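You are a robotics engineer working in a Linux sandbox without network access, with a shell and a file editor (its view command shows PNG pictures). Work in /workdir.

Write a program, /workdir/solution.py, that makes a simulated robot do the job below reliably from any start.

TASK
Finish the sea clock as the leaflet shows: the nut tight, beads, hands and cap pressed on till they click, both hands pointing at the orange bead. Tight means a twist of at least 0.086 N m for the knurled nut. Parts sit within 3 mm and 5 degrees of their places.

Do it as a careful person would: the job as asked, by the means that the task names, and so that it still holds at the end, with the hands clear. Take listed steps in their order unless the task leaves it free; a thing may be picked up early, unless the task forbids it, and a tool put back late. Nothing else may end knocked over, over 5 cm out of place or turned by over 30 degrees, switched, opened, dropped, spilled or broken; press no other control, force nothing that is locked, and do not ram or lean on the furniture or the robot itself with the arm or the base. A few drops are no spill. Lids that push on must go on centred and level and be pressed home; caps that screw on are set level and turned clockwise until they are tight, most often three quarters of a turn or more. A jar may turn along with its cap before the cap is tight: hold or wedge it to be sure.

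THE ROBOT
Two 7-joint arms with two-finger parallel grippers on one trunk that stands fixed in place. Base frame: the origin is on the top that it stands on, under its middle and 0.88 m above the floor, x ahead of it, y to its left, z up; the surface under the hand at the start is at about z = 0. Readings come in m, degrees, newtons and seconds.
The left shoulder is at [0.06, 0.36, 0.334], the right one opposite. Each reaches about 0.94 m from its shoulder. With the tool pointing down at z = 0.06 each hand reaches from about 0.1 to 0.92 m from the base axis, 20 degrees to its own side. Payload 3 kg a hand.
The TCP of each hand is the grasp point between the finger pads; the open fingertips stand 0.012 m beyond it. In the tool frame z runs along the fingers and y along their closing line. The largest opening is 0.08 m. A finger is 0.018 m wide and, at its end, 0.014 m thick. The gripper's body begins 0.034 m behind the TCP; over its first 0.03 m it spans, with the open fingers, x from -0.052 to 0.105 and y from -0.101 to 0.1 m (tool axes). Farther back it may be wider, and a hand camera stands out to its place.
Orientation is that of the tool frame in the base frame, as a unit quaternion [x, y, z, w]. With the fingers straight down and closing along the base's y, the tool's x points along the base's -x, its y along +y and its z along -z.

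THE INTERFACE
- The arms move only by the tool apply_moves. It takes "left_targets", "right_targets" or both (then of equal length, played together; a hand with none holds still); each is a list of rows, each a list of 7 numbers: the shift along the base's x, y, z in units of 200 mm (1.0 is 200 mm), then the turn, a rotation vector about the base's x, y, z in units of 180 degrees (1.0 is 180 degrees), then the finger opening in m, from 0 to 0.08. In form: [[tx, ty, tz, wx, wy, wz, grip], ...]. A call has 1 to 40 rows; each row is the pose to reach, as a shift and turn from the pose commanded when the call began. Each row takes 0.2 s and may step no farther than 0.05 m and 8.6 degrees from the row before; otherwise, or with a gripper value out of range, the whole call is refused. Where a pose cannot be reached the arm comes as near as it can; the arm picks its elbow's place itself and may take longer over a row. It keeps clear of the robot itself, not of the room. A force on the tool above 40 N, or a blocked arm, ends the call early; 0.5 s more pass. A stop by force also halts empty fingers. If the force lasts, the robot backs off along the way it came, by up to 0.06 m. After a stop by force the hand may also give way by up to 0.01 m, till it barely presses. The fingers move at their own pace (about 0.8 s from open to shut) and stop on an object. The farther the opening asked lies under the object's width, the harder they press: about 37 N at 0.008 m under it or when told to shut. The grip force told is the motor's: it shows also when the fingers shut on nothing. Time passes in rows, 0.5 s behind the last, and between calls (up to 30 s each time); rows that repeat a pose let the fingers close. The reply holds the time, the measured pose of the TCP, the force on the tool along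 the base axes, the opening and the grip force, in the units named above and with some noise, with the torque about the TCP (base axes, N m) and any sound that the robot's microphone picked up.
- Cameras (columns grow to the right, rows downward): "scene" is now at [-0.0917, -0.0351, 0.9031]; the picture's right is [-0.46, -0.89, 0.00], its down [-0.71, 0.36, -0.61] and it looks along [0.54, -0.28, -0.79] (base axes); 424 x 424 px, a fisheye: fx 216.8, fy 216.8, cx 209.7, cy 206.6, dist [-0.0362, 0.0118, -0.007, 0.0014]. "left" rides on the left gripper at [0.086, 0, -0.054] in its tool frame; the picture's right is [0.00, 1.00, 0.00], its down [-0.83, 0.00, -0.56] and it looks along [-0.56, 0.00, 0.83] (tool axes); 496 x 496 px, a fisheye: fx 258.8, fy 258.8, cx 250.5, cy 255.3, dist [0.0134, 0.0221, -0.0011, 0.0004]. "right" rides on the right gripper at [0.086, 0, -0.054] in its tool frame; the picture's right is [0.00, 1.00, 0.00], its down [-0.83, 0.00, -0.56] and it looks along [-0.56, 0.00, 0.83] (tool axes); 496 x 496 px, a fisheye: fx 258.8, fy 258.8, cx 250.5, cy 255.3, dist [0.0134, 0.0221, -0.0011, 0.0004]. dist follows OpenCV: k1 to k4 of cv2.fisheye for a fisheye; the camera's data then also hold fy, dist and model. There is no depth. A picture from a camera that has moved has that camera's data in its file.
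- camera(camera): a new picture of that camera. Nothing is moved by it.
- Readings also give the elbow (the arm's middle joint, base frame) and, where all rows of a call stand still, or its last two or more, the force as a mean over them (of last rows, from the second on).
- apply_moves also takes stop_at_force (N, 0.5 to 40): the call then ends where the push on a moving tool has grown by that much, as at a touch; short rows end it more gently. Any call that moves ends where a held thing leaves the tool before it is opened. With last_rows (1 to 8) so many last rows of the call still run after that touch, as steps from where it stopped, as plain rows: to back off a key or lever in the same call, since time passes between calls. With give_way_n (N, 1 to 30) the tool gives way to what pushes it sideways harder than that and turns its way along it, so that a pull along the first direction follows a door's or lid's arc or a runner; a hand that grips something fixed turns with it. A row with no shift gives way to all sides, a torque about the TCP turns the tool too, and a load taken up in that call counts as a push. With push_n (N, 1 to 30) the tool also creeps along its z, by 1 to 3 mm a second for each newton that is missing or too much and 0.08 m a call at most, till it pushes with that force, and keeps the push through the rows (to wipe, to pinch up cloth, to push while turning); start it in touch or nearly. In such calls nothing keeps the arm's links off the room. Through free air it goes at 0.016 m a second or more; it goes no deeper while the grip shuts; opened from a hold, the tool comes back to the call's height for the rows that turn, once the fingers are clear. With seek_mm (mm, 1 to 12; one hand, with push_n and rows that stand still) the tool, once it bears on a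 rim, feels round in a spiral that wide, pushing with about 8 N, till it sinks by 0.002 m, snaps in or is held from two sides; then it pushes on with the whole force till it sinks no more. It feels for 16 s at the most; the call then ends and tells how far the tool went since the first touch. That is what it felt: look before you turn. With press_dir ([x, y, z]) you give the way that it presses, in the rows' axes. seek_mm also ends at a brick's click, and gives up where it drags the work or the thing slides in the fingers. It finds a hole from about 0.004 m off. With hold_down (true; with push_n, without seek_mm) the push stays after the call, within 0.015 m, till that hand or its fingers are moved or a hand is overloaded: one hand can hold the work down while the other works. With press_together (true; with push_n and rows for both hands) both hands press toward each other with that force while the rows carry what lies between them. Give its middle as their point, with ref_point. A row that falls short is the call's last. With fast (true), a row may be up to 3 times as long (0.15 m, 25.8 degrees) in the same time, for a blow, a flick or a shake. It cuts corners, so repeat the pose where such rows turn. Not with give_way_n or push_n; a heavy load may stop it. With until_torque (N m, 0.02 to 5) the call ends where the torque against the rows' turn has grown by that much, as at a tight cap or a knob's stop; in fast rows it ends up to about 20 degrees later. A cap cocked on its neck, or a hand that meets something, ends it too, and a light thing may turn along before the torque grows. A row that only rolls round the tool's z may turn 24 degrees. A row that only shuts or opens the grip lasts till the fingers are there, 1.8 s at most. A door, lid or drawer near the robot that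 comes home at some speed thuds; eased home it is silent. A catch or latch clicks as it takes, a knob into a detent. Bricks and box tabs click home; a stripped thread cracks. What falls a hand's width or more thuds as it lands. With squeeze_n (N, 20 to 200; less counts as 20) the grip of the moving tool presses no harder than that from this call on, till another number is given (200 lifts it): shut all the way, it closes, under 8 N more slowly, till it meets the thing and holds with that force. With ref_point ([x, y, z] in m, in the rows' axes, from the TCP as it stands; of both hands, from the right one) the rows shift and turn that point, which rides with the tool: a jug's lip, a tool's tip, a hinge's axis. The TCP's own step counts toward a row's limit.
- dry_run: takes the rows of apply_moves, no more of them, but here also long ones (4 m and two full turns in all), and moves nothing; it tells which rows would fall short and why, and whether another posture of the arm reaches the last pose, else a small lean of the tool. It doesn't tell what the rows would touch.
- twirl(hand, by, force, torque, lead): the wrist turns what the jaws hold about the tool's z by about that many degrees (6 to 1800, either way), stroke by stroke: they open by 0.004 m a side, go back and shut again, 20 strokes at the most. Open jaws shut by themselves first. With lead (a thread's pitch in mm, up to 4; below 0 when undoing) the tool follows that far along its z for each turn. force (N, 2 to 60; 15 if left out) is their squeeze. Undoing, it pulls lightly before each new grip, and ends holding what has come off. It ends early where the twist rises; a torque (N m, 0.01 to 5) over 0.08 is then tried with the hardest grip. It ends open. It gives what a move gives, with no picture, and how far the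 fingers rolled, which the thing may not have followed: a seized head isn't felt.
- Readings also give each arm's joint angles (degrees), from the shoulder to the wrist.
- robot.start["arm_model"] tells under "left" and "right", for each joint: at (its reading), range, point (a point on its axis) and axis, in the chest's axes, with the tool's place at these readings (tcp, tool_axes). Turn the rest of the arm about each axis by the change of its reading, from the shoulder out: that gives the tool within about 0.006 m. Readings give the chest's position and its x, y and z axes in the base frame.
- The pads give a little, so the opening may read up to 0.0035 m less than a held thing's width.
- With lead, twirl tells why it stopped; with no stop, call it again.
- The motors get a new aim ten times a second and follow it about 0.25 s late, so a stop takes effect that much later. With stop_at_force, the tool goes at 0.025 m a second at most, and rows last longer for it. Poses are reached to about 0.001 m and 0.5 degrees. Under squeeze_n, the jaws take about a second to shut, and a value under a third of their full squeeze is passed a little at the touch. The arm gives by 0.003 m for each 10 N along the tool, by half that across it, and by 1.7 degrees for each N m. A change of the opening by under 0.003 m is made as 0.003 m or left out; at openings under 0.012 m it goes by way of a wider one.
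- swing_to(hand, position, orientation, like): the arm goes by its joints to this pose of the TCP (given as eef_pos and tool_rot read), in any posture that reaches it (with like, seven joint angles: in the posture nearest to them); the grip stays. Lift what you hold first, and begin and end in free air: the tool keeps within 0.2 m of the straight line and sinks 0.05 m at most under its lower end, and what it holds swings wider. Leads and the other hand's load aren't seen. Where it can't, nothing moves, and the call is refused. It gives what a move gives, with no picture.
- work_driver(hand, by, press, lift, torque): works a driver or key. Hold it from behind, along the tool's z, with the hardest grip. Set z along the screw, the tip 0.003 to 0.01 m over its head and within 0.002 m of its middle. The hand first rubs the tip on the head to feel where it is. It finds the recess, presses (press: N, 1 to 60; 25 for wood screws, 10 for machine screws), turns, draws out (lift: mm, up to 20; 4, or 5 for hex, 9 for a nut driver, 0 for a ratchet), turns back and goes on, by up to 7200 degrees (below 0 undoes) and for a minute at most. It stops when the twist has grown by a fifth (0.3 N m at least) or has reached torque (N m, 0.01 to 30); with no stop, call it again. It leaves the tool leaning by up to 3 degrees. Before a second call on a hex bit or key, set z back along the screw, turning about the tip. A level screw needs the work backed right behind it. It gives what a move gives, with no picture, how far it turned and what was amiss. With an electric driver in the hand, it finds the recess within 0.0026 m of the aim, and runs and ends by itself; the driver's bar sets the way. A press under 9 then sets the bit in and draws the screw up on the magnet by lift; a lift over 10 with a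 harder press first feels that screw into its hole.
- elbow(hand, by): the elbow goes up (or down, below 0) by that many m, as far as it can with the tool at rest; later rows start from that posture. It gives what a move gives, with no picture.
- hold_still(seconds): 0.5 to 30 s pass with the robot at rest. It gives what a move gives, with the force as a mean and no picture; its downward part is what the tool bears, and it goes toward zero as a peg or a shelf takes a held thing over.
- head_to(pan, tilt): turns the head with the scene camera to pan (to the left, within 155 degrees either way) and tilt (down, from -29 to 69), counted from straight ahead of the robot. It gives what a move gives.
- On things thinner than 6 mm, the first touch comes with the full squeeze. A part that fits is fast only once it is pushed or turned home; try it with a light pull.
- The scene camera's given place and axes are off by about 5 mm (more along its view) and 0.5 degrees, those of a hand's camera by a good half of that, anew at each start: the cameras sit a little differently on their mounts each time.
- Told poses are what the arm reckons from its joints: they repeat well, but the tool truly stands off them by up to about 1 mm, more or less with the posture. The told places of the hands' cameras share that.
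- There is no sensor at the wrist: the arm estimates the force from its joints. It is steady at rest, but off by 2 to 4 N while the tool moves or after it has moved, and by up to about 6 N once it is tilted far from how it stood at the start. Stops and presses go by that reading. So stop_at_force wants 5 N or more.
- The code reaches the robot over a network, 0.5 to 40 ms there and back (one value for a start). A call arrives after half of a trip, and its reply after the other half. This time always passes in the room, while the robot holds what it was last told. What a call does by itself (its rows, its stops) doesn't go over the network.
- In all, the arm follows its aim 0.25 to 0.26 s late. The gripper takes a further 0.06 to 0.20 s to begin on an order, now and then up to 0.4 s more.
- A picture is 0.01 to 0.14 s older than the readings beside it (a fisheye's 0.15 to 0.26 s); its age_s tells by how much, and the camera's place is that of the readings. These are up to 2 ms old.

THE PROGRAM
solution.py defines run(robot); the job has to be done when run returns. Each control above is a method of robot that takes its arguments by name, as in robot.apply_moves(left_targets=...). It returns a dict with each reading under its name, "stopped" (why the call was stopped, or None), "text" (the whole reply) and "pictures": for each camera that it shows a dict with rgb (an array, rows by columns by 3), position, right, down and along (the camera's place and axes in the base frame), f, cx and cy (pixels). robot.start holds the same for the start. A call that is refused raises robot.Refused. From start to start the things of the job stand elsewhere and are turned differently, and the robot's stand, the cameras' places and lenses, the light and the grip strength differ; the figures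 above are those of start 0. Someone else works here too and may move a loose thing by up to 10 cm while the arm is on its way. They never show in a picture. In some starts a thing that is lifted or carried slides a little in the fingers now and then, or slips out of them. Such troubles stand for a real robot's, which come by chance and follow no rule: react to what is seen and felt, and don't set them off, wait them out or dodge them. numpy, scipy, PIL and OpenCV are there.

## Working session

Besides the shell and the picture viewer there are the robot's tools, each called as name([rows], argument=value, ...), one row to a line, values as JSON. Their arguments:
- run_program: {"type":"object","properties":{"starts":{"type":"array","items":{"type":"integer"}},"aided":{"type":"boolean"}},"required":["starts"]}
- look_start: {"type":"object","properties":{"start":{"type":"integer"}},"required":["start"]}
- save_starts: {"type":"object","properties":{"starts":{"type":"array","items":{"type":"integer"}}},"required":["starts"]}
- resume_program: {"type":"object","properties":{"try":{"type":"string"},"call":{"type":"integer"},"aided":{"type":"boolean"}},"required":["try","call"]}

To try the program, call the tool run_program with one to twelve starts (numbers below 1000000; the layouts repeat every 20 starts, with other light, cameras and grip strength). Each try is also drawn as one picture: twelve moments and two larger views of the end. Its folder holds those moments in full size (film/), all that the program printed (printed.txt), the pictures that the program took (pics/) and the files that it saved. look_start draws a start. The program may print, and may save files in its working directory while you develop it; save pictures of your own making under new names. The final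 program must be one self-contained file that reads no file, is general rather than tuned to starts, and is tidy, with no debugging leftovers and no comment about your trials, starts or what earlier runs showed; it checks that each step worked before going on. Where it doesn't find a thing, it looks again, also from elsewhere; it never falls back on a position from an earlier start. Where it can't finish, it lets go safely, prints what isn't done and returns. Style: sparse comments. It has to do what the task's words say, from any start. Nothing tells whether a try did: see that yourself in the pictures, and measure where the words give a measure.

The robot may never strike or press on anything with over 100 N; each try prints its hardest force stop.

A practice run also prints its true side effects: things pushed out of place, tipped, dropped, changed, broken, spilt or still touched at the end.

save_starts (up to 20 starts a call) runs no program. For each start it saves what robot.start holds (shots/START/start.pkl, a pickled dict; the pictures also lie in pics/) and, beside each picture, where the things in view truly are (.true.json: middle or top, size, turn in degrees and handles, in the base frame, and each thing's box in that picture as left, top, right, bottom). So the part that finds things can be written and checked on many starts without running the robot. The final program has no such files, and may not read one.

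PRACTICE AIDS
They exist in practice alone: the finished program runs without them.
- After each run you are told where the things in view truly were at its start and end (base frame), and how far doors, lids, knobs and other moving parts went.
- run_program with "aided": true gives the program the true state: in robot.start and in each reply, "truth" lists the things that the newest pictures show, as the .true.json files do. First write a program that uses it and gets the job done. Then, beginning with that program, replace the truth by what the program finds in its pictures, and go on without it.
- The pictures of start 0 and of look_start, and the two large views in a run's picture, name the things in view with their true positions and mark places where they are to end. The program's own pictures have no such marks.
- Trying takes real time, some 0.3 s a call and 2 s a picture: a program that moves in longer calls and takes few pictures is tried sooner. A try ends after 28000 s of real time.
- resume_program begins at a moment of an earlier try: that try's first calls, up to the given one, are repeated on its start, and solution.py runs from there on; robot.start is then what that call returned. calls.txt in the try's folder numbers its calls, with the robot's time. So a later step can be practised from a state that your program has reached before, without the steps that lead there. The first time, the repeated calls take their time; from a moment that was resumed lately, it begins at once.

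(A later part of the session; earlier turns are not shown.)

```bash
cd /workdir && wc -l src/* && cat src/r_job.py
```

```text
   64 src/a_head.py
   96 src/b_view.py
   44 src/c_chain.py
  118 src/d_clock.py
  110 src/e_room.py
  158 src/f_parts.py
  156 src/g_scene.py
  182 src/m_arm.py
  155 src/n_plan.py
  184 src/p_eyes.py
  281 src/r_job.py
 1548 total


LOOSE = {WASHER: 0.003, NUT: 0.006}
TWIST = 0.14


class Job:
    """Puts the parts on one by one; every action is followed by a look at what it did."""

    def __init__(self, robot):
        self.watch, self.refusal = Watch(robot), robot.Refused
        self.scene = self.planner = self.held = None

    @property
    def arm(self):
        return self.watch.arm

    def go_over(self, pose):
        """Travels to above the pose and makes sure that the way down is in reach."""
        arm = self.arm
        above = pose._replace(p=at_height(pose.p, TRAVEL_Z))
        if not (arm.travel(above, self.scene.room()) and arm.can_follow(arm.rows(pose.p))):
            self.planner.shunned.append((arm, pose))
            raise Setback('the arm does not get there')

    def pick(self, plan):
        self.watch.use(plan.arm)
        arm, grasp, scene = plan.arm, plan.grasp, self.scene
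        part, p = grasp.part, grasp.pose.p
        log('PICK', arm.hand, part, np.round(p * 1000, 1), grasp.pose[1:], 'END', np.round(plan.end.p * 1000, 1), plan.end[1:])
        arm.open(grasp.opening)
        self.go_over(grasp.pose)
        arm.lift(p[2] + 0.036)
        view = arm.look()
        score, centre, _ = fit_part(part.kind, [view], part.centre, [part.ground], 0.004, part.axis[None])
        trust = np.array([0.5 * ramp(unit(view.eye - centre)[2], 0.5, 0.7), 1, 0]) * (score > CLEAR)
        log('NEAR', '%.2f' % score, np.round((centre - part.centre) @ turn(UP, grasp.pose.yaw) * 1000, 1), np.round(trust, 1))
        if part.score > CLEAR and score < 0.25:
            scene.parts = []
            raise Setback('it is no longer there')
        axes = turn(UP, grasp.pose.yaw)
        p = p + axes @ (trust * ((centre - part.centre) @ axes))
        arm.move(p + 0.017 * UP)
        flat_washer = part.kind is WASHER and abs(part.ground - PEG_Z) > 0.002
        if arm.move(p - 0.003 * flat_washer * UP, step=0.003, stop_at_force=7) and arm.pos[2] > p[2] + 0.003:
            self.planner.shunned.append((arm, grasp.pose))
            scene.parts = []
            raise Setback('something is under the fingers')
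        if not arm.shut(20 if part.kind is WASHER else 60):
            scene.pass_over(part)
            raise Setback('the fingers shut on nothing')
        self.held = grasp
        scene.parts.remove(part)
        if part.kind is WASHER and not flat_washer:
            scene.peg = part.centre
        arm.lift(TRAVEL_Z, step=0.01)

    def let_go(self):
        self.arm.open(self.held.opening)
        self.held = None
        self.arm.lift(TRAVEL_Z, step=0.01)

    def put_down(self, end):
        arm, grasp = self.arm, self.held
        self.go_over(end)
        arm.move(end.p + 0.016 * UP)
        arm.move(end.p, step=0.002, stop_at_force=6)
        centre = end.p + grasp.turned(*end[1:]) @ (grasp.part.centre - grasp.pose.p)
        self.let_go()
        blade = None if grasp.part.blade is None else grasp.turned(*end[1:]) @ grasp.part.blade
        self.scene.parts.append(Part(grasp.part.kind, 2.0, centre, UP, blade))

    def fetch(self, seat):
        """Takes the seat's part, by way of the board where it has to be stood up or passed to the other arm."""
        for _ in range(10):
            part = self.watch.find(seat.kind)
            plan = self.planner.to_seat(part, seat)
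            if plan:
                self.pick(plan)
                return plan.end
            plan = self.planner.to_board(part, seat)
            if plan:
                self.pick(plan)
                self.put_down(plan.end)
            else:
                self.scene.pass_over(part)
                if part.score > CLEAR:
                    raise Setback('no arm can take it where it lies')
        raise Setback('it does not come to stand upright')

    def place(self, seat):
        end, scene = self.fetch(seat), self.scene
        self.go_over(end)
        self.brought = True
        if not self.watch.track(self.arm.look()):
            self.watch.find_clock()
            self.go_over(self.held.bringing(seat.centre(scene.clock), *end[1:]))
        if seat.kind.blade:
            self.point_blade(seat, 60)
        home = self.arm.aim + seat.centre(scene.clock) - self.held.carried(self.arm)
        self.arm.move(at_height(home, TRAVEL_Z))
        self.arm.move(home + (seat.top - seat.rise + 0.003) * UP, step=0.012)
        self.lower(seat, home)

    def point_blade(self, seat, reach):
        """Rolls the held hand about its hub until the blade points at twelve o'clock."""
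        arm = self.arm
        for _ in range(3):
            view, hub = arm.look(), self.held.carried(arm)
            self.watch.track(view)
            noon = self.scene.clock.noon
            score, blade = fit_blade(seat.kind, [view], hub - BLADE_DROP * UP, [0], noon + np.arange(-reach, reach, 3))
            off = wrap(bearing(blade) - noon)
            log('POINT %.2f %.1f' % (score, off))
            if score < 0.4:
                raise Setback('its blade does not show')
            if abs(off) > 0.5:
                arm.move(hub + turn(UP, -off) @ (arm.aim - hub), roll=-off, rate=5)
            if abs(off) < 3:
                return
        raise Setback('it does not follow the fingers')

    def lower(self, seat, home):
        """Feels the held part down its pin, presses it as hard as the grip safely can if it is a push fit, and lets go."""
        arm, loose = self.arm, home[2] + LOOSE.get(seat.kind, 0.0018)
        arm.move(at_height(home, loose), step=0.002, stop_at_force=6)
        if seat.kind.blade and 'snap' not in arm.heard:
            self.point_blade(seat, 15)
        stuck = loose + (0.004 if seat.kind is NUT else 0.0015)
        for options in ({}, {'seek_mm': 3}, {'seek_mm': 3}):
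            if arm.pos[2] > stuck:
                arm.push(**options)
        if 'snap' not in arm.heard:
            if flat_distance(arm.pos, home) > 0.004:
                self.watch.track(arm.look(), 0.012, 12)
            astray = flat_distance(self.held.carried(arm), seat.foot(self.scene.clock)) > 0.006
            if astray or arm.pos[2] > max(stuck, home[2] + max(seat.top - seat.rise - 0.003, 0.004)):
                raise Setback('it does not find its pin')
        if seat.kind not in LOOSE and arm.pos[2] < stuck:
            arm.press(13, home[2] - 0.0018)
        self.let_go()

    def stand_over(self, seat, rise, opening):
        """Goes above a part on its seat, with the clock fitted afresh; gives the grasp that would take it."""
        pitch, yaws = self.planner.stances(seat)
        arm, scene = next(iter(yaws)), self.scene

        def grasp():
            return Grasp(Part(seat.kind, 1, seat.centre(scene.clock) + rise * UP), yaws[arm][0], pitch, floor=FACE_Z)

        self.watch.use(arm)
        arm.open(opening)
        if flat_distance(arm.aim, grasp().pose.p) > 0.002 or np.abs(arm.aim_R - attitude(yaws[arm][0], pitch)).max() > 0.02:
            self.go_over(grasp().pose)
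            if not self.watch.track(arm.look()):
                self.watch.find_clock()
                self.go_over(grasp().pose)
        arm.move(at_height(grasp().pose.p, TRAVEL_Z))
        return grasp()

    def take_again(self, seat, rise):
        grasp = self.stand_over(seat, rise, 2 * seat.kind.radius + 0.01)
        self.arm.move(grasp.pose.p + 0.016 * UP)
        self.arm.move(grasp.pose.p, step=0.003, stop_at_force=7)
        self.held = grasp
        if not self.arm.shut(60):
            raise Setback('the fingers shut on nothing')
        return grasp.pose.p - rise * UP

    def press(self, seat, rise, force, slack):
        """Presses on the part with the fingertips, which straddle the spindle; tells whether it feels home."""
        grasp = self.stand_over(seat, rise, 0.012 if seat.kind is NUT else 0.008 if seat.kind.blade else 0.0)
        top = seat.centre(self.scene.clock)[2] + seat.kind.height / 2 + tip_depth(grasp.pose.pitch)
        # Where the clock overhangs the board, its rim first sinks to the cloth.
        sinks = BOARD_Z * (self.scene.board.inset(grasp.pose.p) < 0)
        self.arm.move(at_height(grasp.pose.p, top + max(rise, 0.002) + 0.008), step=0.012)
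        self.arm.lift(top - 0.002, step=0.002, stop_at_force=6)
        felt = self.arm.press(force, top - 0.005 - sinks)
        log('FELT', felt and round(1000 * (felt - top), 1))
        self.arm.lift(top + 0.003, step=0.001)
        self.arm.lift(TRAVEL_Z, step=0.008)
        return felt is not None and felt < top + slack

    def screw(self, seat, rise):
        """Runs the nut down its thread and tightens it; tells whether it took the twist and sits on the washer."""
        self.take_again(seat, rise)
        for _ in range(5):
            if self.arm.twirl(900, torque=0.06)['stopped']:
                break
        tight = 'torque' in (self.arm.twirl(24, torque=TWIST)['stopped'] or '')
        self.let_go()
        return tight and self.press(seat, 0.006, 8, 0.002)

    def look_at_seat(self, seat):
        """How far the part stands over its seat, or None if it is not on its pin, and how far a hand points off."""
        arm, scene, score = self.arm, self.scene, 0
        for attempt in range(3):
            centre = seat.centre(scene.clock)
            if attempt or flat_distance(arm.aim, centre) > 0.01:
                view = self.watch.glance(centre, 0.085 * heading(scene.clock.noon + 90 + 120 * attempt))
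            else:
                view = arm.look()
            if view and self.watch.track(view):
                rises = np.arange(seat.rise - 0.004, seat.top + 0.001, 0.0003)
                score, rise = fit_on_pin(seat.kind, view, seat.foot(scene.clock), rises)
                rise -= seat.rise
                log('SEAT', seat, '%.2f' % score, np.round(rise * 1000, 1))
                if score > 0.4:
                    if not seat.kind.blade:
                        return rise, 0.0
                    fit, blade = fit_blade(seat.kind, [view], seat.centre(scene.clock) + (rise - BLADE_DROP) * UP)
                    log('BLADE %.2f %.1f' % (fit, wrap(bearing(blade) - scene.clock.noon)))
                    return rise, wrap(bearing(blade) - scene.clock.noon)
            elif attempt:
                self.watch.find_clock()
        return None, 0.0

    def mount(self, seat):
        fast = upset = self.brought = False
        for _ in range(14):
            try:
                if upset:
                    upset = self.recover(seat)
                rise, off = self.look_at_seat(seat) if self.brought else (None, 0.0)
                if rise is None:
                    fast, self.brought = seat.kind is WASHER, False
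                    self.place(seat)
                elif rise > {WASHER: 0.0025, NUT: 0.009}.get(seat.kind, 0.006):
                    self.lower(seat, self.take_again(seat, rise))
                elif not fast:
                    fast = self.screw(seat, rise) if seat.kind is NUT else self.press(seat, rise, 29, 0.001)
                elif abs(off) > 4.5:
                    raise Failed(f'it points {off:.0f} degrees off')
                else:
                    return
            except (Setback, self.refusal) as setback:
                print(f'{seat}: {setback}')
                log('SETBACK', seat, setback)
                upset = True
            fast = fast or seat.kind is not NUT and any('snap' in arm.heard for arm in self.watch.arms)
            for arm in self.watch.arms:
                arm.heard = ''
        raise Failed('it would not go on')

    def recover(self, seat):
        """Sets down what the hand holds and lifts the hand clear."""
        arm = self.arm
        if arm.holding:
            end = self.planner.lay_down(arm, self.held, self.held.pose.pitch, self.planner.free_spots(self.held.part, seat))
            if end:
                self.put_down(end)
        elif self.held:
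            self.scene.parts = []
        self.held = None
        arm.open(max(arm.grip, 0.03))
        arm.lift(max(arm.aim[2], TRAVEL_Z), step=0.012)

    def run(self):
        self.scene = self.watch.begin()
        self.planner = Planner(self.watch)
        while self.scene.to_do:
            log('=========', self.scene.to_do[0])
            self.mount(self.scene.to_do[0])
            self.scene.to_do.pop(0)

    def withdraw(self):
        if self.scene:
            if self.scene.to_do:
                self.recover(self.scene.to_do[0])
            self.arm.travel(self.arm.rest, self.scene.room())


def run(robot):
    job = Job(robot)
    for step in (job.run, job.withdraw):
        try:
            step()
        except (Failed, Setback, robot.Refused) as trouble:
            print('Stopped:', trouble)
    to_do = job.scene.to_do if job.scene else SEATS
    print('Not done: ' + ', '.join(map(str, to_do)) if to_do else 'The clock is finished.')
```

```bash
cd /workdir && cat src/a_head.py src/m_arm.py
```

```text
"""Finishes the sea clock: washer, nut, four hour beads, both hands and the cap."""
import time
from collections import namedtuple
from functools import cache
from itertools import combinations, pairwise, permutations, product

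import cv2
import numpy as np
from scipy import ndimage
from scipy.optimize import least_squares
from scipy.spatial.transform import Rotation

UP = np.array([0.0, 0.0, 1.0])
DOWN = np.diag([-1.0, 1.0, -1.0])
Pose = namedtuple('Pose', 'p yaw pitch', defaults=(0.0, 0.0))


class Failed(Exception):
    """A step cannot be finished."""


class Setback(Exception):
    """An attempt went wrong and may be repeated."""


def turn(axis, degrees):
    return cv2.Rodrigues(np.asarray(axis, float) * np.radians(degrees))[0]


def rotvec(R):
    return Rotation.from_matrix(R).as_rotvec(degrees=True)


def attitude(yaw, pitch=0.0):
    """Fingers down; at yaw 0 the camera is on the robot's side, and pitch raises it."""
    return turn(UP, yaw) @ turn([0, 1, 0], pitch) @ DOWN


def unit(v):
    return v / np.linalg.norm(v, axis=-1, keepdims=True)


def ramp(x, start, end):
    return np.clip((x - start) / (end - start), 0, 1)


def heading(degrees):
    return np.array([np.cos(np.radians(degrees)), np.sin(np.radians(degrees)), 0.0])


def bearing(v):
    return float(np.degrees(np.arctan2(v[1], v[0])))


def wrap(degrees, period=360.0):
    return (degrees + period / 2) % period - period / 2


def at_height(p, z):
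    return np.array([p[0], p[1], z])


def flat_distance(a, b):
    return float(np.hypot(a[0] - b[0], a[1] - b[1]))


TRAVEL_Z = 0.115
GIVE = 0.0003  # m for each newton along the tool
EYE = np.array([0.086, 0.0, -0.054])


class Arm:
    """One arm with its gripper and camera."""

    def __init__(self, robot, hand):
        self.robot, self.hand, self.chain = robot, hand, Chain(robot.start, hand)
        self.mount, self.calibrated, self.holding, self.heard = np.zeros(7), False, False, ''
        self.read(robot.start)
        self.aim, self.aim_R, self.grip = self.pos, self.R, min(self.width, 0.08)
        self.trail, self.rest = [], Pose(at_height(self.chain.shoulder + [0.24, 0, 0], 0.62))

    @property
    def pose(self):
        return Pose(self.aim, bearing(self.aim_R[:, 1]) - 90, np.degrees(np.arcsin(self.aim_R[2, 0])))

    def read(self, reply):
        self.pos, self.q, self.force, self.torque = (
            np.array(reply[f'{self.hand}_{key}']) for key in ('eef_pos', 'joint angles', 'force', 'ft_torque'))
        self.R = Rotation.from_quat(reply[f'{self.hand}_tool_rot']).as_matrix()
        self.width = reply[f'{self.hand}_grip_width']
        self.heard += ''.join(line for line in reply['text'].splitlines() if line.startswith('heard'))

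    def arrive(self, reply, p, R):
        self.read(reply)
        self.aim, self.aim_R = (self.pos, self.R) if reply['stopped'] else (p, R)
        if self.holding and (self.width < 0.008 or 'left the tool' in (reply['stopped'] or '')):
            self.holding = False
            raise Setback('it slipped out of the fingers')
        return reply['stopped']

    def swing(self, p, R, q):
        """Goes by the joints to a pose near the angles q; where that is declined, by rows along the same path."""
        try:
            reply = self.robot.swing_to(hand=self.hand, position=p.tolist(), like=q.tolist(),
                                        orientation=Rotation.from_matrix(R).as_quat().tolist())
        except self.robot.Refused:
            path = [self.chain.forward(x)[:2] for x in np.linspace(self.q, q, 33)[1:-1]] + [(p, R)]
            rows = [[*(a - self.aim) / 0.2, *rotvec(A @ self.aim_R.T) / 180, self.grip] for a, A in path]
            if not self.can_follow(rows):
                return False
            reply = self.robot.apply_moves(**{f'{self.hand}_targets': rows})
        return not self.arrive(reply, p, R)

    def rows(self, p, roll=0.0, step=0.02, rate=20.0):
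        n = int(max(1, np.ceil(np.linalg.norm(p - self.aim) / step), np.ceil(abs(roll) / rate)))
        whole = np.r_[(p - self.aim) / 0.2, 0, 0, roll / 180]
        return [(whole * k / n).tolist() + [self.grip] for k in range(1, n + 1)]

    def move(self, p, roll=0.0, step=0.02, rate=20.0, hold=0, **options):
        """Goes straight to p, rolling about the upright; tells why it stopped, if it did."""
        rows = self.rows(p, roll, step, rate)
        reply = self.robot.apply_moves(**{f'{self.hand}_targets': rows + rows[-1:] * hold}, **options)
        return self.arrive(reply, p, turn(UP, roll) @ self.aim_R)

    def push(self, **options):
        self.move(self.aim, hold=2, push_n=8, press_dir=[0, 0, -1], **options)
        self.aim = self.pos - 8 * GIVE * UP

    def press(self, force, lowest):
        """Presses down step by step until it clicks or bears the force; gives the height there, or None at lowest."""
        for _ in range(26):
            firm = 'snap' in self.heard or self.force[2] > force
            if firm or self.pos[2] < lowest:
                break
            self.move(self.aim - 0.001 * UP)
        reached = self.pos[2]
        self.lift(reached + 0.0005 + max(self.force[2], 0) / 15000)
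        return reached if firm else None

    def twirl(self, by, torque):
        self.holding = False
        reply = self.robot.twirl(hand=self.hand, by=by, torque=torque, force=15, lead=1.0)
        self.read(reply)
        self.aim, self.aim_R, self.grip = self.pos, self.R, self.width
        return reply

    def lift(self, z, **options):
        return self.move(at_height(self.aim, z), **options)

    def can_follow(self, rows):
        return 'every row is in reach' in self.robot.dry_run(**{f'{self.hand}_targets': rows})['text']

    def open(self, width):
        changed, self.grip, self.holding = width != self.grip, width, False
        if changed:
            self.move(self.aim)

    def shut(self, squeeze):
        self.grip = 0.0
        self.move(self.aim, squeeze_n=squeeze)
        self.holding = self.width > 0.008
        return self.holding

    def look(self):
        time.sleep(0.3)
        picture = self.robot.camera(camera=self.hand)['pictures'][self.hand]
        hidden = self.pos + fingers(self.width) @ self.R.T
        return View(picture, self.mount, [hidden] if self.holding else np.split(hidden, 2))

    def link_gap(self, q, room):
        _, _, points, axes = self.chain.forward(q)
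        elbow, wrist = (points[k] + np.outer([-0.06, 0, 0.06], axes[k]) for k in (3, 5))
        return room.distances(np.vstack([elbow, wrist, (elbow + wrist)[1] / 2])).min() - 0.055

    def gap(self, q, room):
        return min(*room.gaps(*self.chain.forward(q)[:2], self.width), self.link_gap(q, room))

    def route(self, pose, room):
        """Joint angles that lead to the pose clear of the room, by two stops at most, or None."""
        stops = [self.q, self.chain.inverse(*pose)]
        if stops[1] is None:
            return None

        @cache
        def clear(i, j):
            a, b = stops[i], stops[j]
            least, n = min(0.012, self.gap(a, room) - 0.002, self.gap(b, room) - 0.002), 2 + int(np.abs(b - a).max() / 6)
            return all(self.gap(q, room) > floor for q, floor in zip(np.linspace(a, b, n), np.linspace(least, max(least, 0), n)))

        def length(path):
            return sum(np.linalg.norm((stops[i] - stops[j]) * [2, 2, 2, 2, 1, 1, 0.5]) + 20 for i, j in pairwise((0, *path, 1)))

        if clear(0, 1):
            return stops[1:]
        places = [room.board.at(0.02, y, z) for y in (-0.2, 0, 0.2) for z in (0.16, 0.33)]
        ways = [Pose(p, yaw) for p in places for yaw in (self.pose.yaw, pose.yaw, 0)]
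        ways += [way._replace(p=way.p + 0.05 * UP) for way in (pose, self.pose)]
        stops += [q for q in self.trail + [self.chain.inverse(*way) for way in ways] if q is not None and self.gap(q, room) > 0.012]
        for path in sorted((path for n in (1, 2) for path in permutations(range(2, len(stops)), n)), key=length):
            if clear(path[-1], 1) and clear(0, path[0]) and clear(path[0], path[-1]):
                return [stops[k] for k in (*path, 1)]
        return None

    def travel(self, pose, room):
        """Rises clear of the work and swings to the pose; tells whether it got there."""
        if self.aim[2] < TRAVEL_Z - 0.001:
            self.lift(TRAVEL_Z, step=0.012)
        stops = self.route(pose, room)
        for goal in stops or []:
            self.trail = self.trail[-2:] + [self.q]
            legs = max(np.linalg.norm(self.chain.forward(goal)[0] - self.pos) / 0.3, np.abs(goal - self.q).max() / 130)
            for q in np.linspace(self.q, goal, 2 + int(legs))[1:]:
                last = np.allclose(q, stops[-1])
                if not self.swing(*((pose.p, attitude(*pose[1:])) if last else self.chain.forward(q)[:2]), q):
                    return False
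        return bool(stops)

    def can_be(self, pose, room, opening, finger_gap, body_gap):
        """Whether the hand fits at the pose and can come down to it from the height of travel."""
        if any(np.array(room.gaps(pose.p, attitude(*pose[1:]), opening)) < [finger_gap, body_gap]):
            return False
        postures = (self.chain.inverse(at_height(pose.p, z), *pose[1:]) for z in {pose.p[2], max(pose.p[2], TRAVEL_Z)})
        return all(q is not None and self.link_gap(q, room) > body_gap - 0.004 for q in postures)

    def look_from(self, poses, room):
        """A picture from the first of the poses that can be reached, or None."""
        for pose in poses:
            if self.can_be(pose, room, self.width, 0.014, 0.014) and self.travel(pose, room):
                return self.look()
        return None

    def lookouts(self, p, board, aside):
        """Poses that show p, those with the camera straight above p + aside first."""
        now, choices = self.pose.yaw, []
        inward = at_height(board.at(0, np.clip(board.local(p)[1], -0.18, 0.18)) - p - aside, 0)
        inward /= np.linalg.norm(inward) + 0.01
        for pull, yaw, pitch in product((0.0, 0.02, 0.04, 0.07, 0.1), range(0, 360, 15), (0, 20)):
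            R = attitude(yaw, pitch)
            tcp = at_height(p + aside + pull * inward - R @ EYE, TRAVEL_Z)
            x, y, z = (p - tcp) @ R - EYE
            if -0.85 < x / z < 0.15 and abs(y / z) < 0.8:
                choices.append((pull + abs(wrap(yaw - now)) / 2e4 + pitch / 4e3, Pose(tcp, yaw, pitch)))
        return [pose for _, pose in sorted(choices, key=lambda choice: choice[0])]

    def look_at(self, p, room, aside=(0.0, 0.0, 0.0)):
        return self.look_from(self.lookouts(p, room.board, aside), room)
```

```bash
cd /workdir && cat src/n_plan.py src/p_eyes.py
```

```text
PITCHES = (0, 15, -15, 30, -23, 45, -29)
YAWS, ROLLS = range(-180, 180, 15), range(-180, 180, 5)
# A hand's hub is eight-sided: it keeps its direction in the fingers only when it is taken by its flats.
FLATS = (-157.5, -22.5, 22.5, 157.5)
FINGER_GAP, BODY_GAP = 0.0008, 0.004
Plan = namedtuple('Plan', 'arm grasp end')


def tip_depth(pitch):
    """How far the lowest corner of a finger lies under the TCP."""
    return 0.012 * np.cos(np.radians(pitch)) + 0.009 * abs(np.sin(np.radians(pitch)))


class Grasp:
    """A way to take a part from above; shift moves the fingers along their width."""

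    def __init__(self, part, yaw, pitch, shift=0.0, floor=0.0):
        toe = min(0.0035 if part.upright and not pitch else 0.002, part.kind.height - 0.0045)
        z = max(part.ground + toe, floor + 0.0012) + tip_depth(pitch)
        sure = part.upright and part.score > CLEAR
        self.part, self.opening = part, round(float(np.hypot(2 * part.kind.radius, 0 if sure else part.kind.height)) + 0.008, 3)
        self.pose = Pose(at_height(part.centre, z) + shift * heading(yaw), yaw, pitch)

    def turned(self, yaw, pitch):
        return attitude(yaw, pitch) @ attitude(*self.pose[1:]).T

    def bringing(self, centre, yaw, pitch):
        """The hand's pose with the part's middle at centre."""
        return Pose(centre + self.turned(yaw, pitch) @ (self.pose.p - self.part.centre), yaw, pitch)

    def carried(self, arm):
        """Where the part's middle is in that arm's hand."""
        return arm.aim + arm.aim_R @ attitude(*self.pose[1:]).T @ (self.part.centre - self.pose.p)

    def awkwardness(self, pitch):
        """Let go at that pitch, the part should drop onto its foot, or else lie on its side rather than tumble."""
        up = (self.turned(0, pitch) @ self.part.axis)[2]
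        lean = np.degrees(np.arccos(np.clip(up if self.part.kind.domed or self.part.kind.blade else abs(up), -1, 1)))
        return lean / 20 if lean < 38 else 4 + abs(lean - 90) / 10


class Planner:
    """Chooses arms and poses; those that have failed are shunned."""

    def __init__(self, watch):
        self.watch, self.scene, self.shunned = watch, watch.scene, []

    def fits(self, arm, pose, room, opening):
        return (not any(arm is other and flat_distance(pose.p, bad.p) < 0.01 and abs(wrap(pose.yaw - bad.yaw)) < 20
                        and pose.pitch == bad.pitch for other, bad in self.shunned)
                and arm.can_be(pose, room, opening, FINGER_GAP, BODY_GAP))

    def grasps(self, part, pitches):
        """(cost, grasp) for each way to take the part that leaves room for the hand, the best first."""
        room, found = self.scene.room(but=part.centre), []
        floors = [z for z in (0, BOARD_Z, FACE_Z) if part.ground - 0.0085 < z < max(part.centre[2], part.ground + 0.004)]
        lying = abs(part.axis[2]) < 0.98
        base = bearing(part.blade if part.blade is not None else part.axis if lying else heading(0))
        rolls, shifts = ROLLS if part.blade is None else FLATS, (0.0, 0.003, -0.003, 0.006, -0.006)
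        for roll, pitch, shift, floor in product(rolls, pitches, shifts, floors):
            grasp = Grasp(part, base + roll, pitch, shift, floor)
            finger_gap, body_gap = room.gaps(grasp.pose.p, attitude(base + roll, pitch), grasp.opening)
            if finger_gap > FINGER_GAP and body_gap > BODY_GAP:
                skew = abs(wrap(roll, 180)) * lying
                cost = min(skew, 105 - skew) / 12 + abs(pitch) / 60 + (abs(shift) / 0.004) ** 2 + max(floor - part.ground, 0) / 0.002
                found.append((cost - min(finger_gap, 0.003) / 0.002 - min(body_gap, 0.02) / 0.008, grasp))
        now = self.watch.arm.pose.yaw
        return sorted(found, key=lambda f: f[0] + abs(wrap(f[1].pose.yaw - now)) / 1000)

    def stances(self, seat):
        """The most upright pitch at which a seat can be worked, and the yaws open to each arm, the best first."""
        clock = self.scene.clock
        part, room = Part(seat.kind, 1, seat.centre(clock)), self.scene.room(but=seat.centre(clock))

        def cost(pose):
            R = attitude(*pose[1:])
            return flat_distance(pose.p + R @ EYE, clock.centre) - 8 * min(room.gaps(pose.p, R, 0.03)[1], 0.025)

        for pitch in PITCHES:
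            grasps = [Grasp(part, yaw, pitch, floor=clock.centre[2]) for yaw in YAWS]
            grasps.sort(key=lambda grasp: cost(grasp.pose) + abs(grasp.pose.yaw) / 2e4)
            yaws = {arm: [g.pose.yaw for g in grasps if self.fits(arm, g.pose, room, g.opening)]
                    for arm in self.watch.by_turns()}
            if any(yaws.values()):
                return pitch, {arm: ways for arm, ways in yaws.items() if ways}
        raise Failed('no arm can get at its place')

    def to_seat(self, part, seat):
        """A plan that takes the part straight to its seat, or None."""
        pitch, yaws = self.stances(seat)
        centre, room = seat.centre(self.scene.clock), self.scene.room(but=part.centre)
        grasps = self.grasps(part, [pitch]) if part.upright and part.score > CLEAR else []
        pointed = part.blade is not None
        if pointed:
            grasps = [(cost, grasp) for cost, grasp in grasps if heading(grasp.pose.yaw) @ part.blade < 0]
        for best in (1, 99):
            for arm in yaws:
                for cost, grasp in grasps:
                    if cost < grasps[0][0] + best and self.fits(arm, grasp.pose, room, grasp.opening):
                        for yaw in [grasp.pose.yaw + self.scene.clock.noon - bearing(part.blade)] if pointed else yaws[arm]:
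                            end = grasp.bringing(centre, yaw, pitch)
                            if self.fits(arm, end._replace(p=end.p + 0.003 * UP), self.scene.room(but=centre), grasp.opening):
                                return Plan(arm, grasp, end)
        return None

    def free_spots(self, part, seat):
        """Places on the board from which the seat's arm could take the part, the roomiest first."""
        pitch, takers = self.stances(seat)
        board, posts = self.scene.board, self.scene.room(but=part.centre).posts
        spots = [board.at(x, y) for x in np.arange(-0.06, 0.061, 0.02) for y in np.arange(-0.25, 0.251, 0.02)]
        space = [(np.linalg.norm(posts[:, :2] - spot[:2], axis=1) - posts[:, 2]).min() for spot in spots]
        order = np.argsort([abs(board.local(spot)[0]) / 8 + flat_distance(spot, seat.centre(self.scene.clock)) / 15
                            - min(gap, 0.06) for spot, gap in zip(spots, space)])
        return [spots[k] for k in order if space[k] > 0.025 and any(
            arm.chain.inverse(at_height(spots[k], TRAVEL_Z) + 0.015 * side * unit(spots[k] - arm.chain.shoulder), 0, pitch) is not None
            for arm in takers for side in [np.sign(flat_distance(spots[k], arm.chain.shoulder) - 0.5)])][:25]

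    def can_raise(self, part, room):
        """Whether there is room to take a lying part with the hand leaning far enough to stand it up."""
        grasps = [Grasp(part, bearing(part.axis), 45), Grasp(part, bearing(-part.axis), -29)]
        return any(arm.can_be(g.pose, room, g.opening, FINGER_GAP, 0.012) for g in grasps for arm in self.watch.arms)

    def lay_down(self, arm, grasp, pitch, spots):
        """A pose in which the arm can set the part down at one of the spots, or None."""
        part, room = grasp.part, self.scene.room(but=grasp.part.centre)
        for spot, yaw in product(spots, (90, -90, 0, 45, -45, 135, -135, 180)):
            Q = grasp.turned(yaw, pitch)
            laid = Part(part.kind, 1, spot + (part.kind.depth(Q @ part.axis) + 0.0005) * UP, Q @ part.axis,
                        None if part.blade is None else Q @ part.blade)
            end = grasp.bringing(laid.centre, yaw, pitch)
            end = end._replace(p=at_height(end.p, max(end.p[2], BOARD_Z + tip_depth(pitch) + 0.001)))
            blade = at_height(laid.centre, BOARD_Z + 0.004) + (laid.along_blade() - laid.centre) * [1, 1, 0]
            if (room.distances(blade) > 0.003).all() and room.gaps(end.p, attitude(yaw, pitch), 0.03)[1] > BODY_GAP:
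                if self.fits(arm, end, room, grasp.opening) and (laid.axis[2] > 0.7 or self.can_raise(laid, room)):
                    return end
        return None

    def to_board(self, part, seat):
        """A plan that sets the part down on the board, as nearly upright as can be, or None."""
        spots, room = self.free_spots(part, seat), self.scene.room(but=part.centre)
        options = [(cost + grasp.awkwardness(pitch) + abs(pitch) / 60, grasp, pitch)
                   for cost, grasp in self.grasps(part, PITCHES) for pitch in PITCHES]
        able = {}
        for _, grasp, pitch in sorted(options, key=lambda option: option[0]):
            for arm in self.watch.by_turns():
                if (arm, grasp) not in able:
                    able[arm, grasp] = self.fits(arm, grasp.pose, room, grasp.opening)
                if able[arm, grasp] and able.get((arm, pitch), True):
                    end = self.lay_down(arm, grasp, pitch, spots)
                    if end:
                        return Plan(arm, grasp, end)
                    able[arm, pitch] = False
        return None


class Watch:
    """Chooses the working arm and keeps the scene up to date with its camera."""

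    def __init__(self, robot):
        self.arms = [Arm(robot, 'right'), Arm(robot, 'left')]
        self.arm, self.scene, self.surveys = self.arms[0], None, 0

    def begin(self):
        """Finds the clock and the board."""
        for arm in self.arms:
            arm.move(arm.aim + [-0.03, 0, 0.06])
            arm.move(np.array([0.3, arm.aim[1], arm.aim[2] + 0.04]), step=0.03)
        idle = self.arms[1]
        idle.swing(idle.rest.p, attitude(0), idle.chain.inverse(*idle.rest))
        clock, view = self.overlook()
        guesses = [Board(p, 0) for p in grid(clock.centre + [0.012, 0, 0], 0.11, 0.12, 0.012).reshape(-1, 3)]
        board = fit_board([view], guesses, 0.014)
        if board is None:
            raise Failed('the board was not found')
        self.scene = Scene(board, clock)
        self.calibrate()
        view.correct(self.arm.mount)
        self.scene.board = fit_board([view], [board], 0.008) or board
        return self.scene

    def overlook(self):
        """Looks for the clock from high up."""
        arm = self.arm
        for y in (0.0, 0.08, -0.08, 0.15, -0.15):
            for _ in range(2):
                p = np.array([0.3, y, 0.3])
                q = arm.chain.inverse(p, 0, 25)
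                if q is None or not arm.swing(p, attitude(0, 25), q):
                    break
                view = arm.look()
                clock = spot_clock(view)
                if clock is None:
                    break
                y, before = np.clip(clock.centre[1], -0.15, 0.15), y
                if abs(y - before) < 0.1:
                    return clock, view
        raise Failed('the clock was not found')

    def calibrate(self):
        """Finds how the camera sits on the hand, from the clock's dots as they show from all round."""
        arm, scene = self.arm, self.scene
        arm.open(0.08)
        shifts = sorted(grid(0 * UP, 0.1, 0.1, 0.02).reshape(-1, 3), key=np.linalg.norm)
        for _ in range(3):
            centre, out = scene.clock.centre, bearing(scene.clock.centre - arm.chain.shoulder)
            views = []
            for roll, pitch, side in ((-60, 0, 0), (-15, 30, 0), (-5, 0, 1), (5, 0, -1), (60, 30, 0), (100, 0, 0), (180, 0, 0)):
                yaw = out + arm.chain.sense * roll
                p = at_height(centre, TRAVEL_Z + pitch / 2000) + pitch / 1500 * heading(yaw) + 0.06 * side * heading(yaw + 90)
                views += filter(None, [arm.look_from([Pose(p + shift, yaw, pitch) for shift in shifts], scene.room())])
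            fit = fit_mount(views, centre, arm.mount)
            if fit:
                scene.clock, arm.mount, arm.calibrated = *fit, True
                return
            self.search_clock()
        raise Failed('the clock does not show clearly')

    def use(self, arm):
        if arm is not self.arm:
            if not self.arm.travel(self.arm.rest, self.scene.room()):
                raise Failed(f'the {self.arm.hand} arm cannot make way')
            self.arm = arm
        if not arm.calibrated:
            self.calibrate()

    def by_turns(self):
        return sorted(self.arms, key=lambda arm: arm is not self.arm)

    def survey(self, attempt=0):
        """Pictures the board from a zigzag of places, later also the cloth at its ends, and lists the parts."""
        self.surveys += 1
        if self.surveys > 16:
            raise Failed('a part stays out of sight')
        self.find_clock()
        board, room, views = self.scene.board, self.scene.room(), []
        spots = [(0.0 if (k + attempt) % 2 else 0.05, y) for k, y in enumerate(np.linspace(-0.26, 0.26, 11))]
        for arm in self.by_turns():
            for x, y in spots[::1 if self.arm.aim[1] < board.centre[1] else -1]:
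                poses = [Pose(board.at(x + dx, y, 0.135), 0, pitch + more)
                         for pitch in [0 if x else 20] for more, dx in ((0, 0), (10, 0.01), (10, 0.03))]
                if any(arm.can_be(pose, room, 0.08, 0.014, 0.014) for pose in poses):
                    self.use(arm)
                    arm.open(0.08)
                    views.append(arm.look_from(poses, room))
                    spots.remove((x, y))
        for y, x in product((-0.33, 0.33), (-0.15, -0.08, -0.01, 0.06)) if attempt else ():
            views.append(self.glance(board.at(x, y)))
        self.scene.scan([view for view in views if view])
        log('SCAN', *['\n      %s' % part for part in self.scene.parts[:14]])

    def glance(self, p, aside=(0.0, 0.0, 0.0)):
        """A close picture of p, if possible by an arm that can also work there, or None."""
        def handy(arm):
            out = bearing(p - arm.chain.shoulder)
            return all(arm.chain.inverse(at_height(p, z), out) is not None for z in (p[2], TRAVEL_Z))

        for arm in sorted(self.by_turns(), key=handy, reverse=True):
            if any(arm.can_be(pose, self.scene.room(), 0.08, 0.014, 0.014) for pose in arm.lookouts(p, self.scene.board, aside)):
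                self.use(arm)
                arm.open(0.08)
                view = arm.look_at(p, self.scene.room(), aside)
                if view:
                    return view
        return None

    def inspect(self, guess, desperate):
        """What lies at a guessed part's place, seen from close by, or None."""
        scene, colour, p = self.scene, guess.kind.colour, guess.centre
        views = [self.glance(p)]
        if views[0] is None:
            return None
        part = scene.measure(colour, views, p, 0.009, rough=guess.blade is not None)
        plain = part.upright and part.score > 0.6 and part.ground > 0.005 and scene.board.inset(part.centre) > 0.007
        if colour == 'pale' or not plain:
            p, inward = part.centre if part.score > CLEAR else p, bearing(scene.board.centre - p)
            views += filter(None, [self.arm.look_at(p, scene.room(), 0.075 * heading(inward + a)) for a in (-110, 0, 110)])
            part = scene.measure(colour, views, p, 0.007)
        log('INSPECT', guess.kind.name, np.round(guess.centre * 1000), '%.2f' % guess.score, '->', part)
        if part.score > CLEAR:
            return part
        if colour != 'pale':
            return part if desperate and part.score > FAINT else None
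        odd = scene.standing_out(views, grid(at_height(part.centre, 0), 0.03, 0.03, 0.001))
        log('  odd', odd[26:35, 26:35].max(), np.median(odd))
        if part.score > FAINT + 0.05 or scene.board.inset(part.centre) < 0 and odd[26:35, 26:35].max() > 0.3 + np.median(odd):
            return Part(WHITE, FAINT, at_height(part.centre, part.ground + WHITE.height / 2))
        return None

    def find(self, kind):
        """A loose part of that kind, or a pale thing on the cloth that may be one."""
        scene = self.scene
        for attempt in range(4):
            if attempt or not scene.parts:
                self.survey(attempt)
            guesses = [part for part in scene.parts if part.kind.colour == kind.colour]
            for guess in sorted(guesses, key=lambda part: (part.score < CLEAR, part.kind is not kind, -part.score)):
                part = self.inspect(guess, attempt > 1)
                scene.parts.remove(guess)
                if part:
                    scene.parts.append(part)
                    if part.kind is kind or part.score < CLEAR:
                        return part
                elif guess.score > 0.6 and not attempt:
                    break
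                elif attempt < 2:
                    scene.mirages.append(guess.centre)
        scene.mirages = []
        raise Setback('it was not found')

    def track(self, view, reach=0.005, twist=5):
        """Fits the clock afresh to a view; tells whether it showed well enough for that."""
        clock = self.scene.clock
        for reach, twist in ((reach, twist), (0.002, 1.5)):
            dots = find_dots(view, clock, reach, twist)
            if len(dots) < 4:
                log('TRACK few dots', len(dots))
                return False
            clock, _, misses = fit_clock([(view, dots)], clock)
        log('TRACK', np.round(clock.centre * 1000, 2), round(clock.noon, 2), np.round(misses, 1))
        if (misses < 0.8).sum() < 4:
            return False
        self.scene.clock = clock
        return True

    def search_clock(self):
        high = [Pose(np.array([0.3, np.clip(self.scene.clock.centre[1], -y, y), 0.3]), 0, 25) for y in (0.15, 0)]
        view = self.arm.look_from(high, self.scene.room())
        self.scene.clock = view and spot_clock(view) or self.scene.clock

    def find_clock(self):
        """Looks at the clock from above, and from high up if it is no longer in its place."""
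        for aside in (0 * UP, 0.04 * heading(0), 0.04 * heading(120), 0.04 * heading(240)):
            view = self.arm.look_at(self.scene.clock.centre, self.scene.room(), aside)
            if view and self.track(view, 0.012, 12):
                return
            self.search_clock()
        raise Failed('the clock was lost from sight')
```

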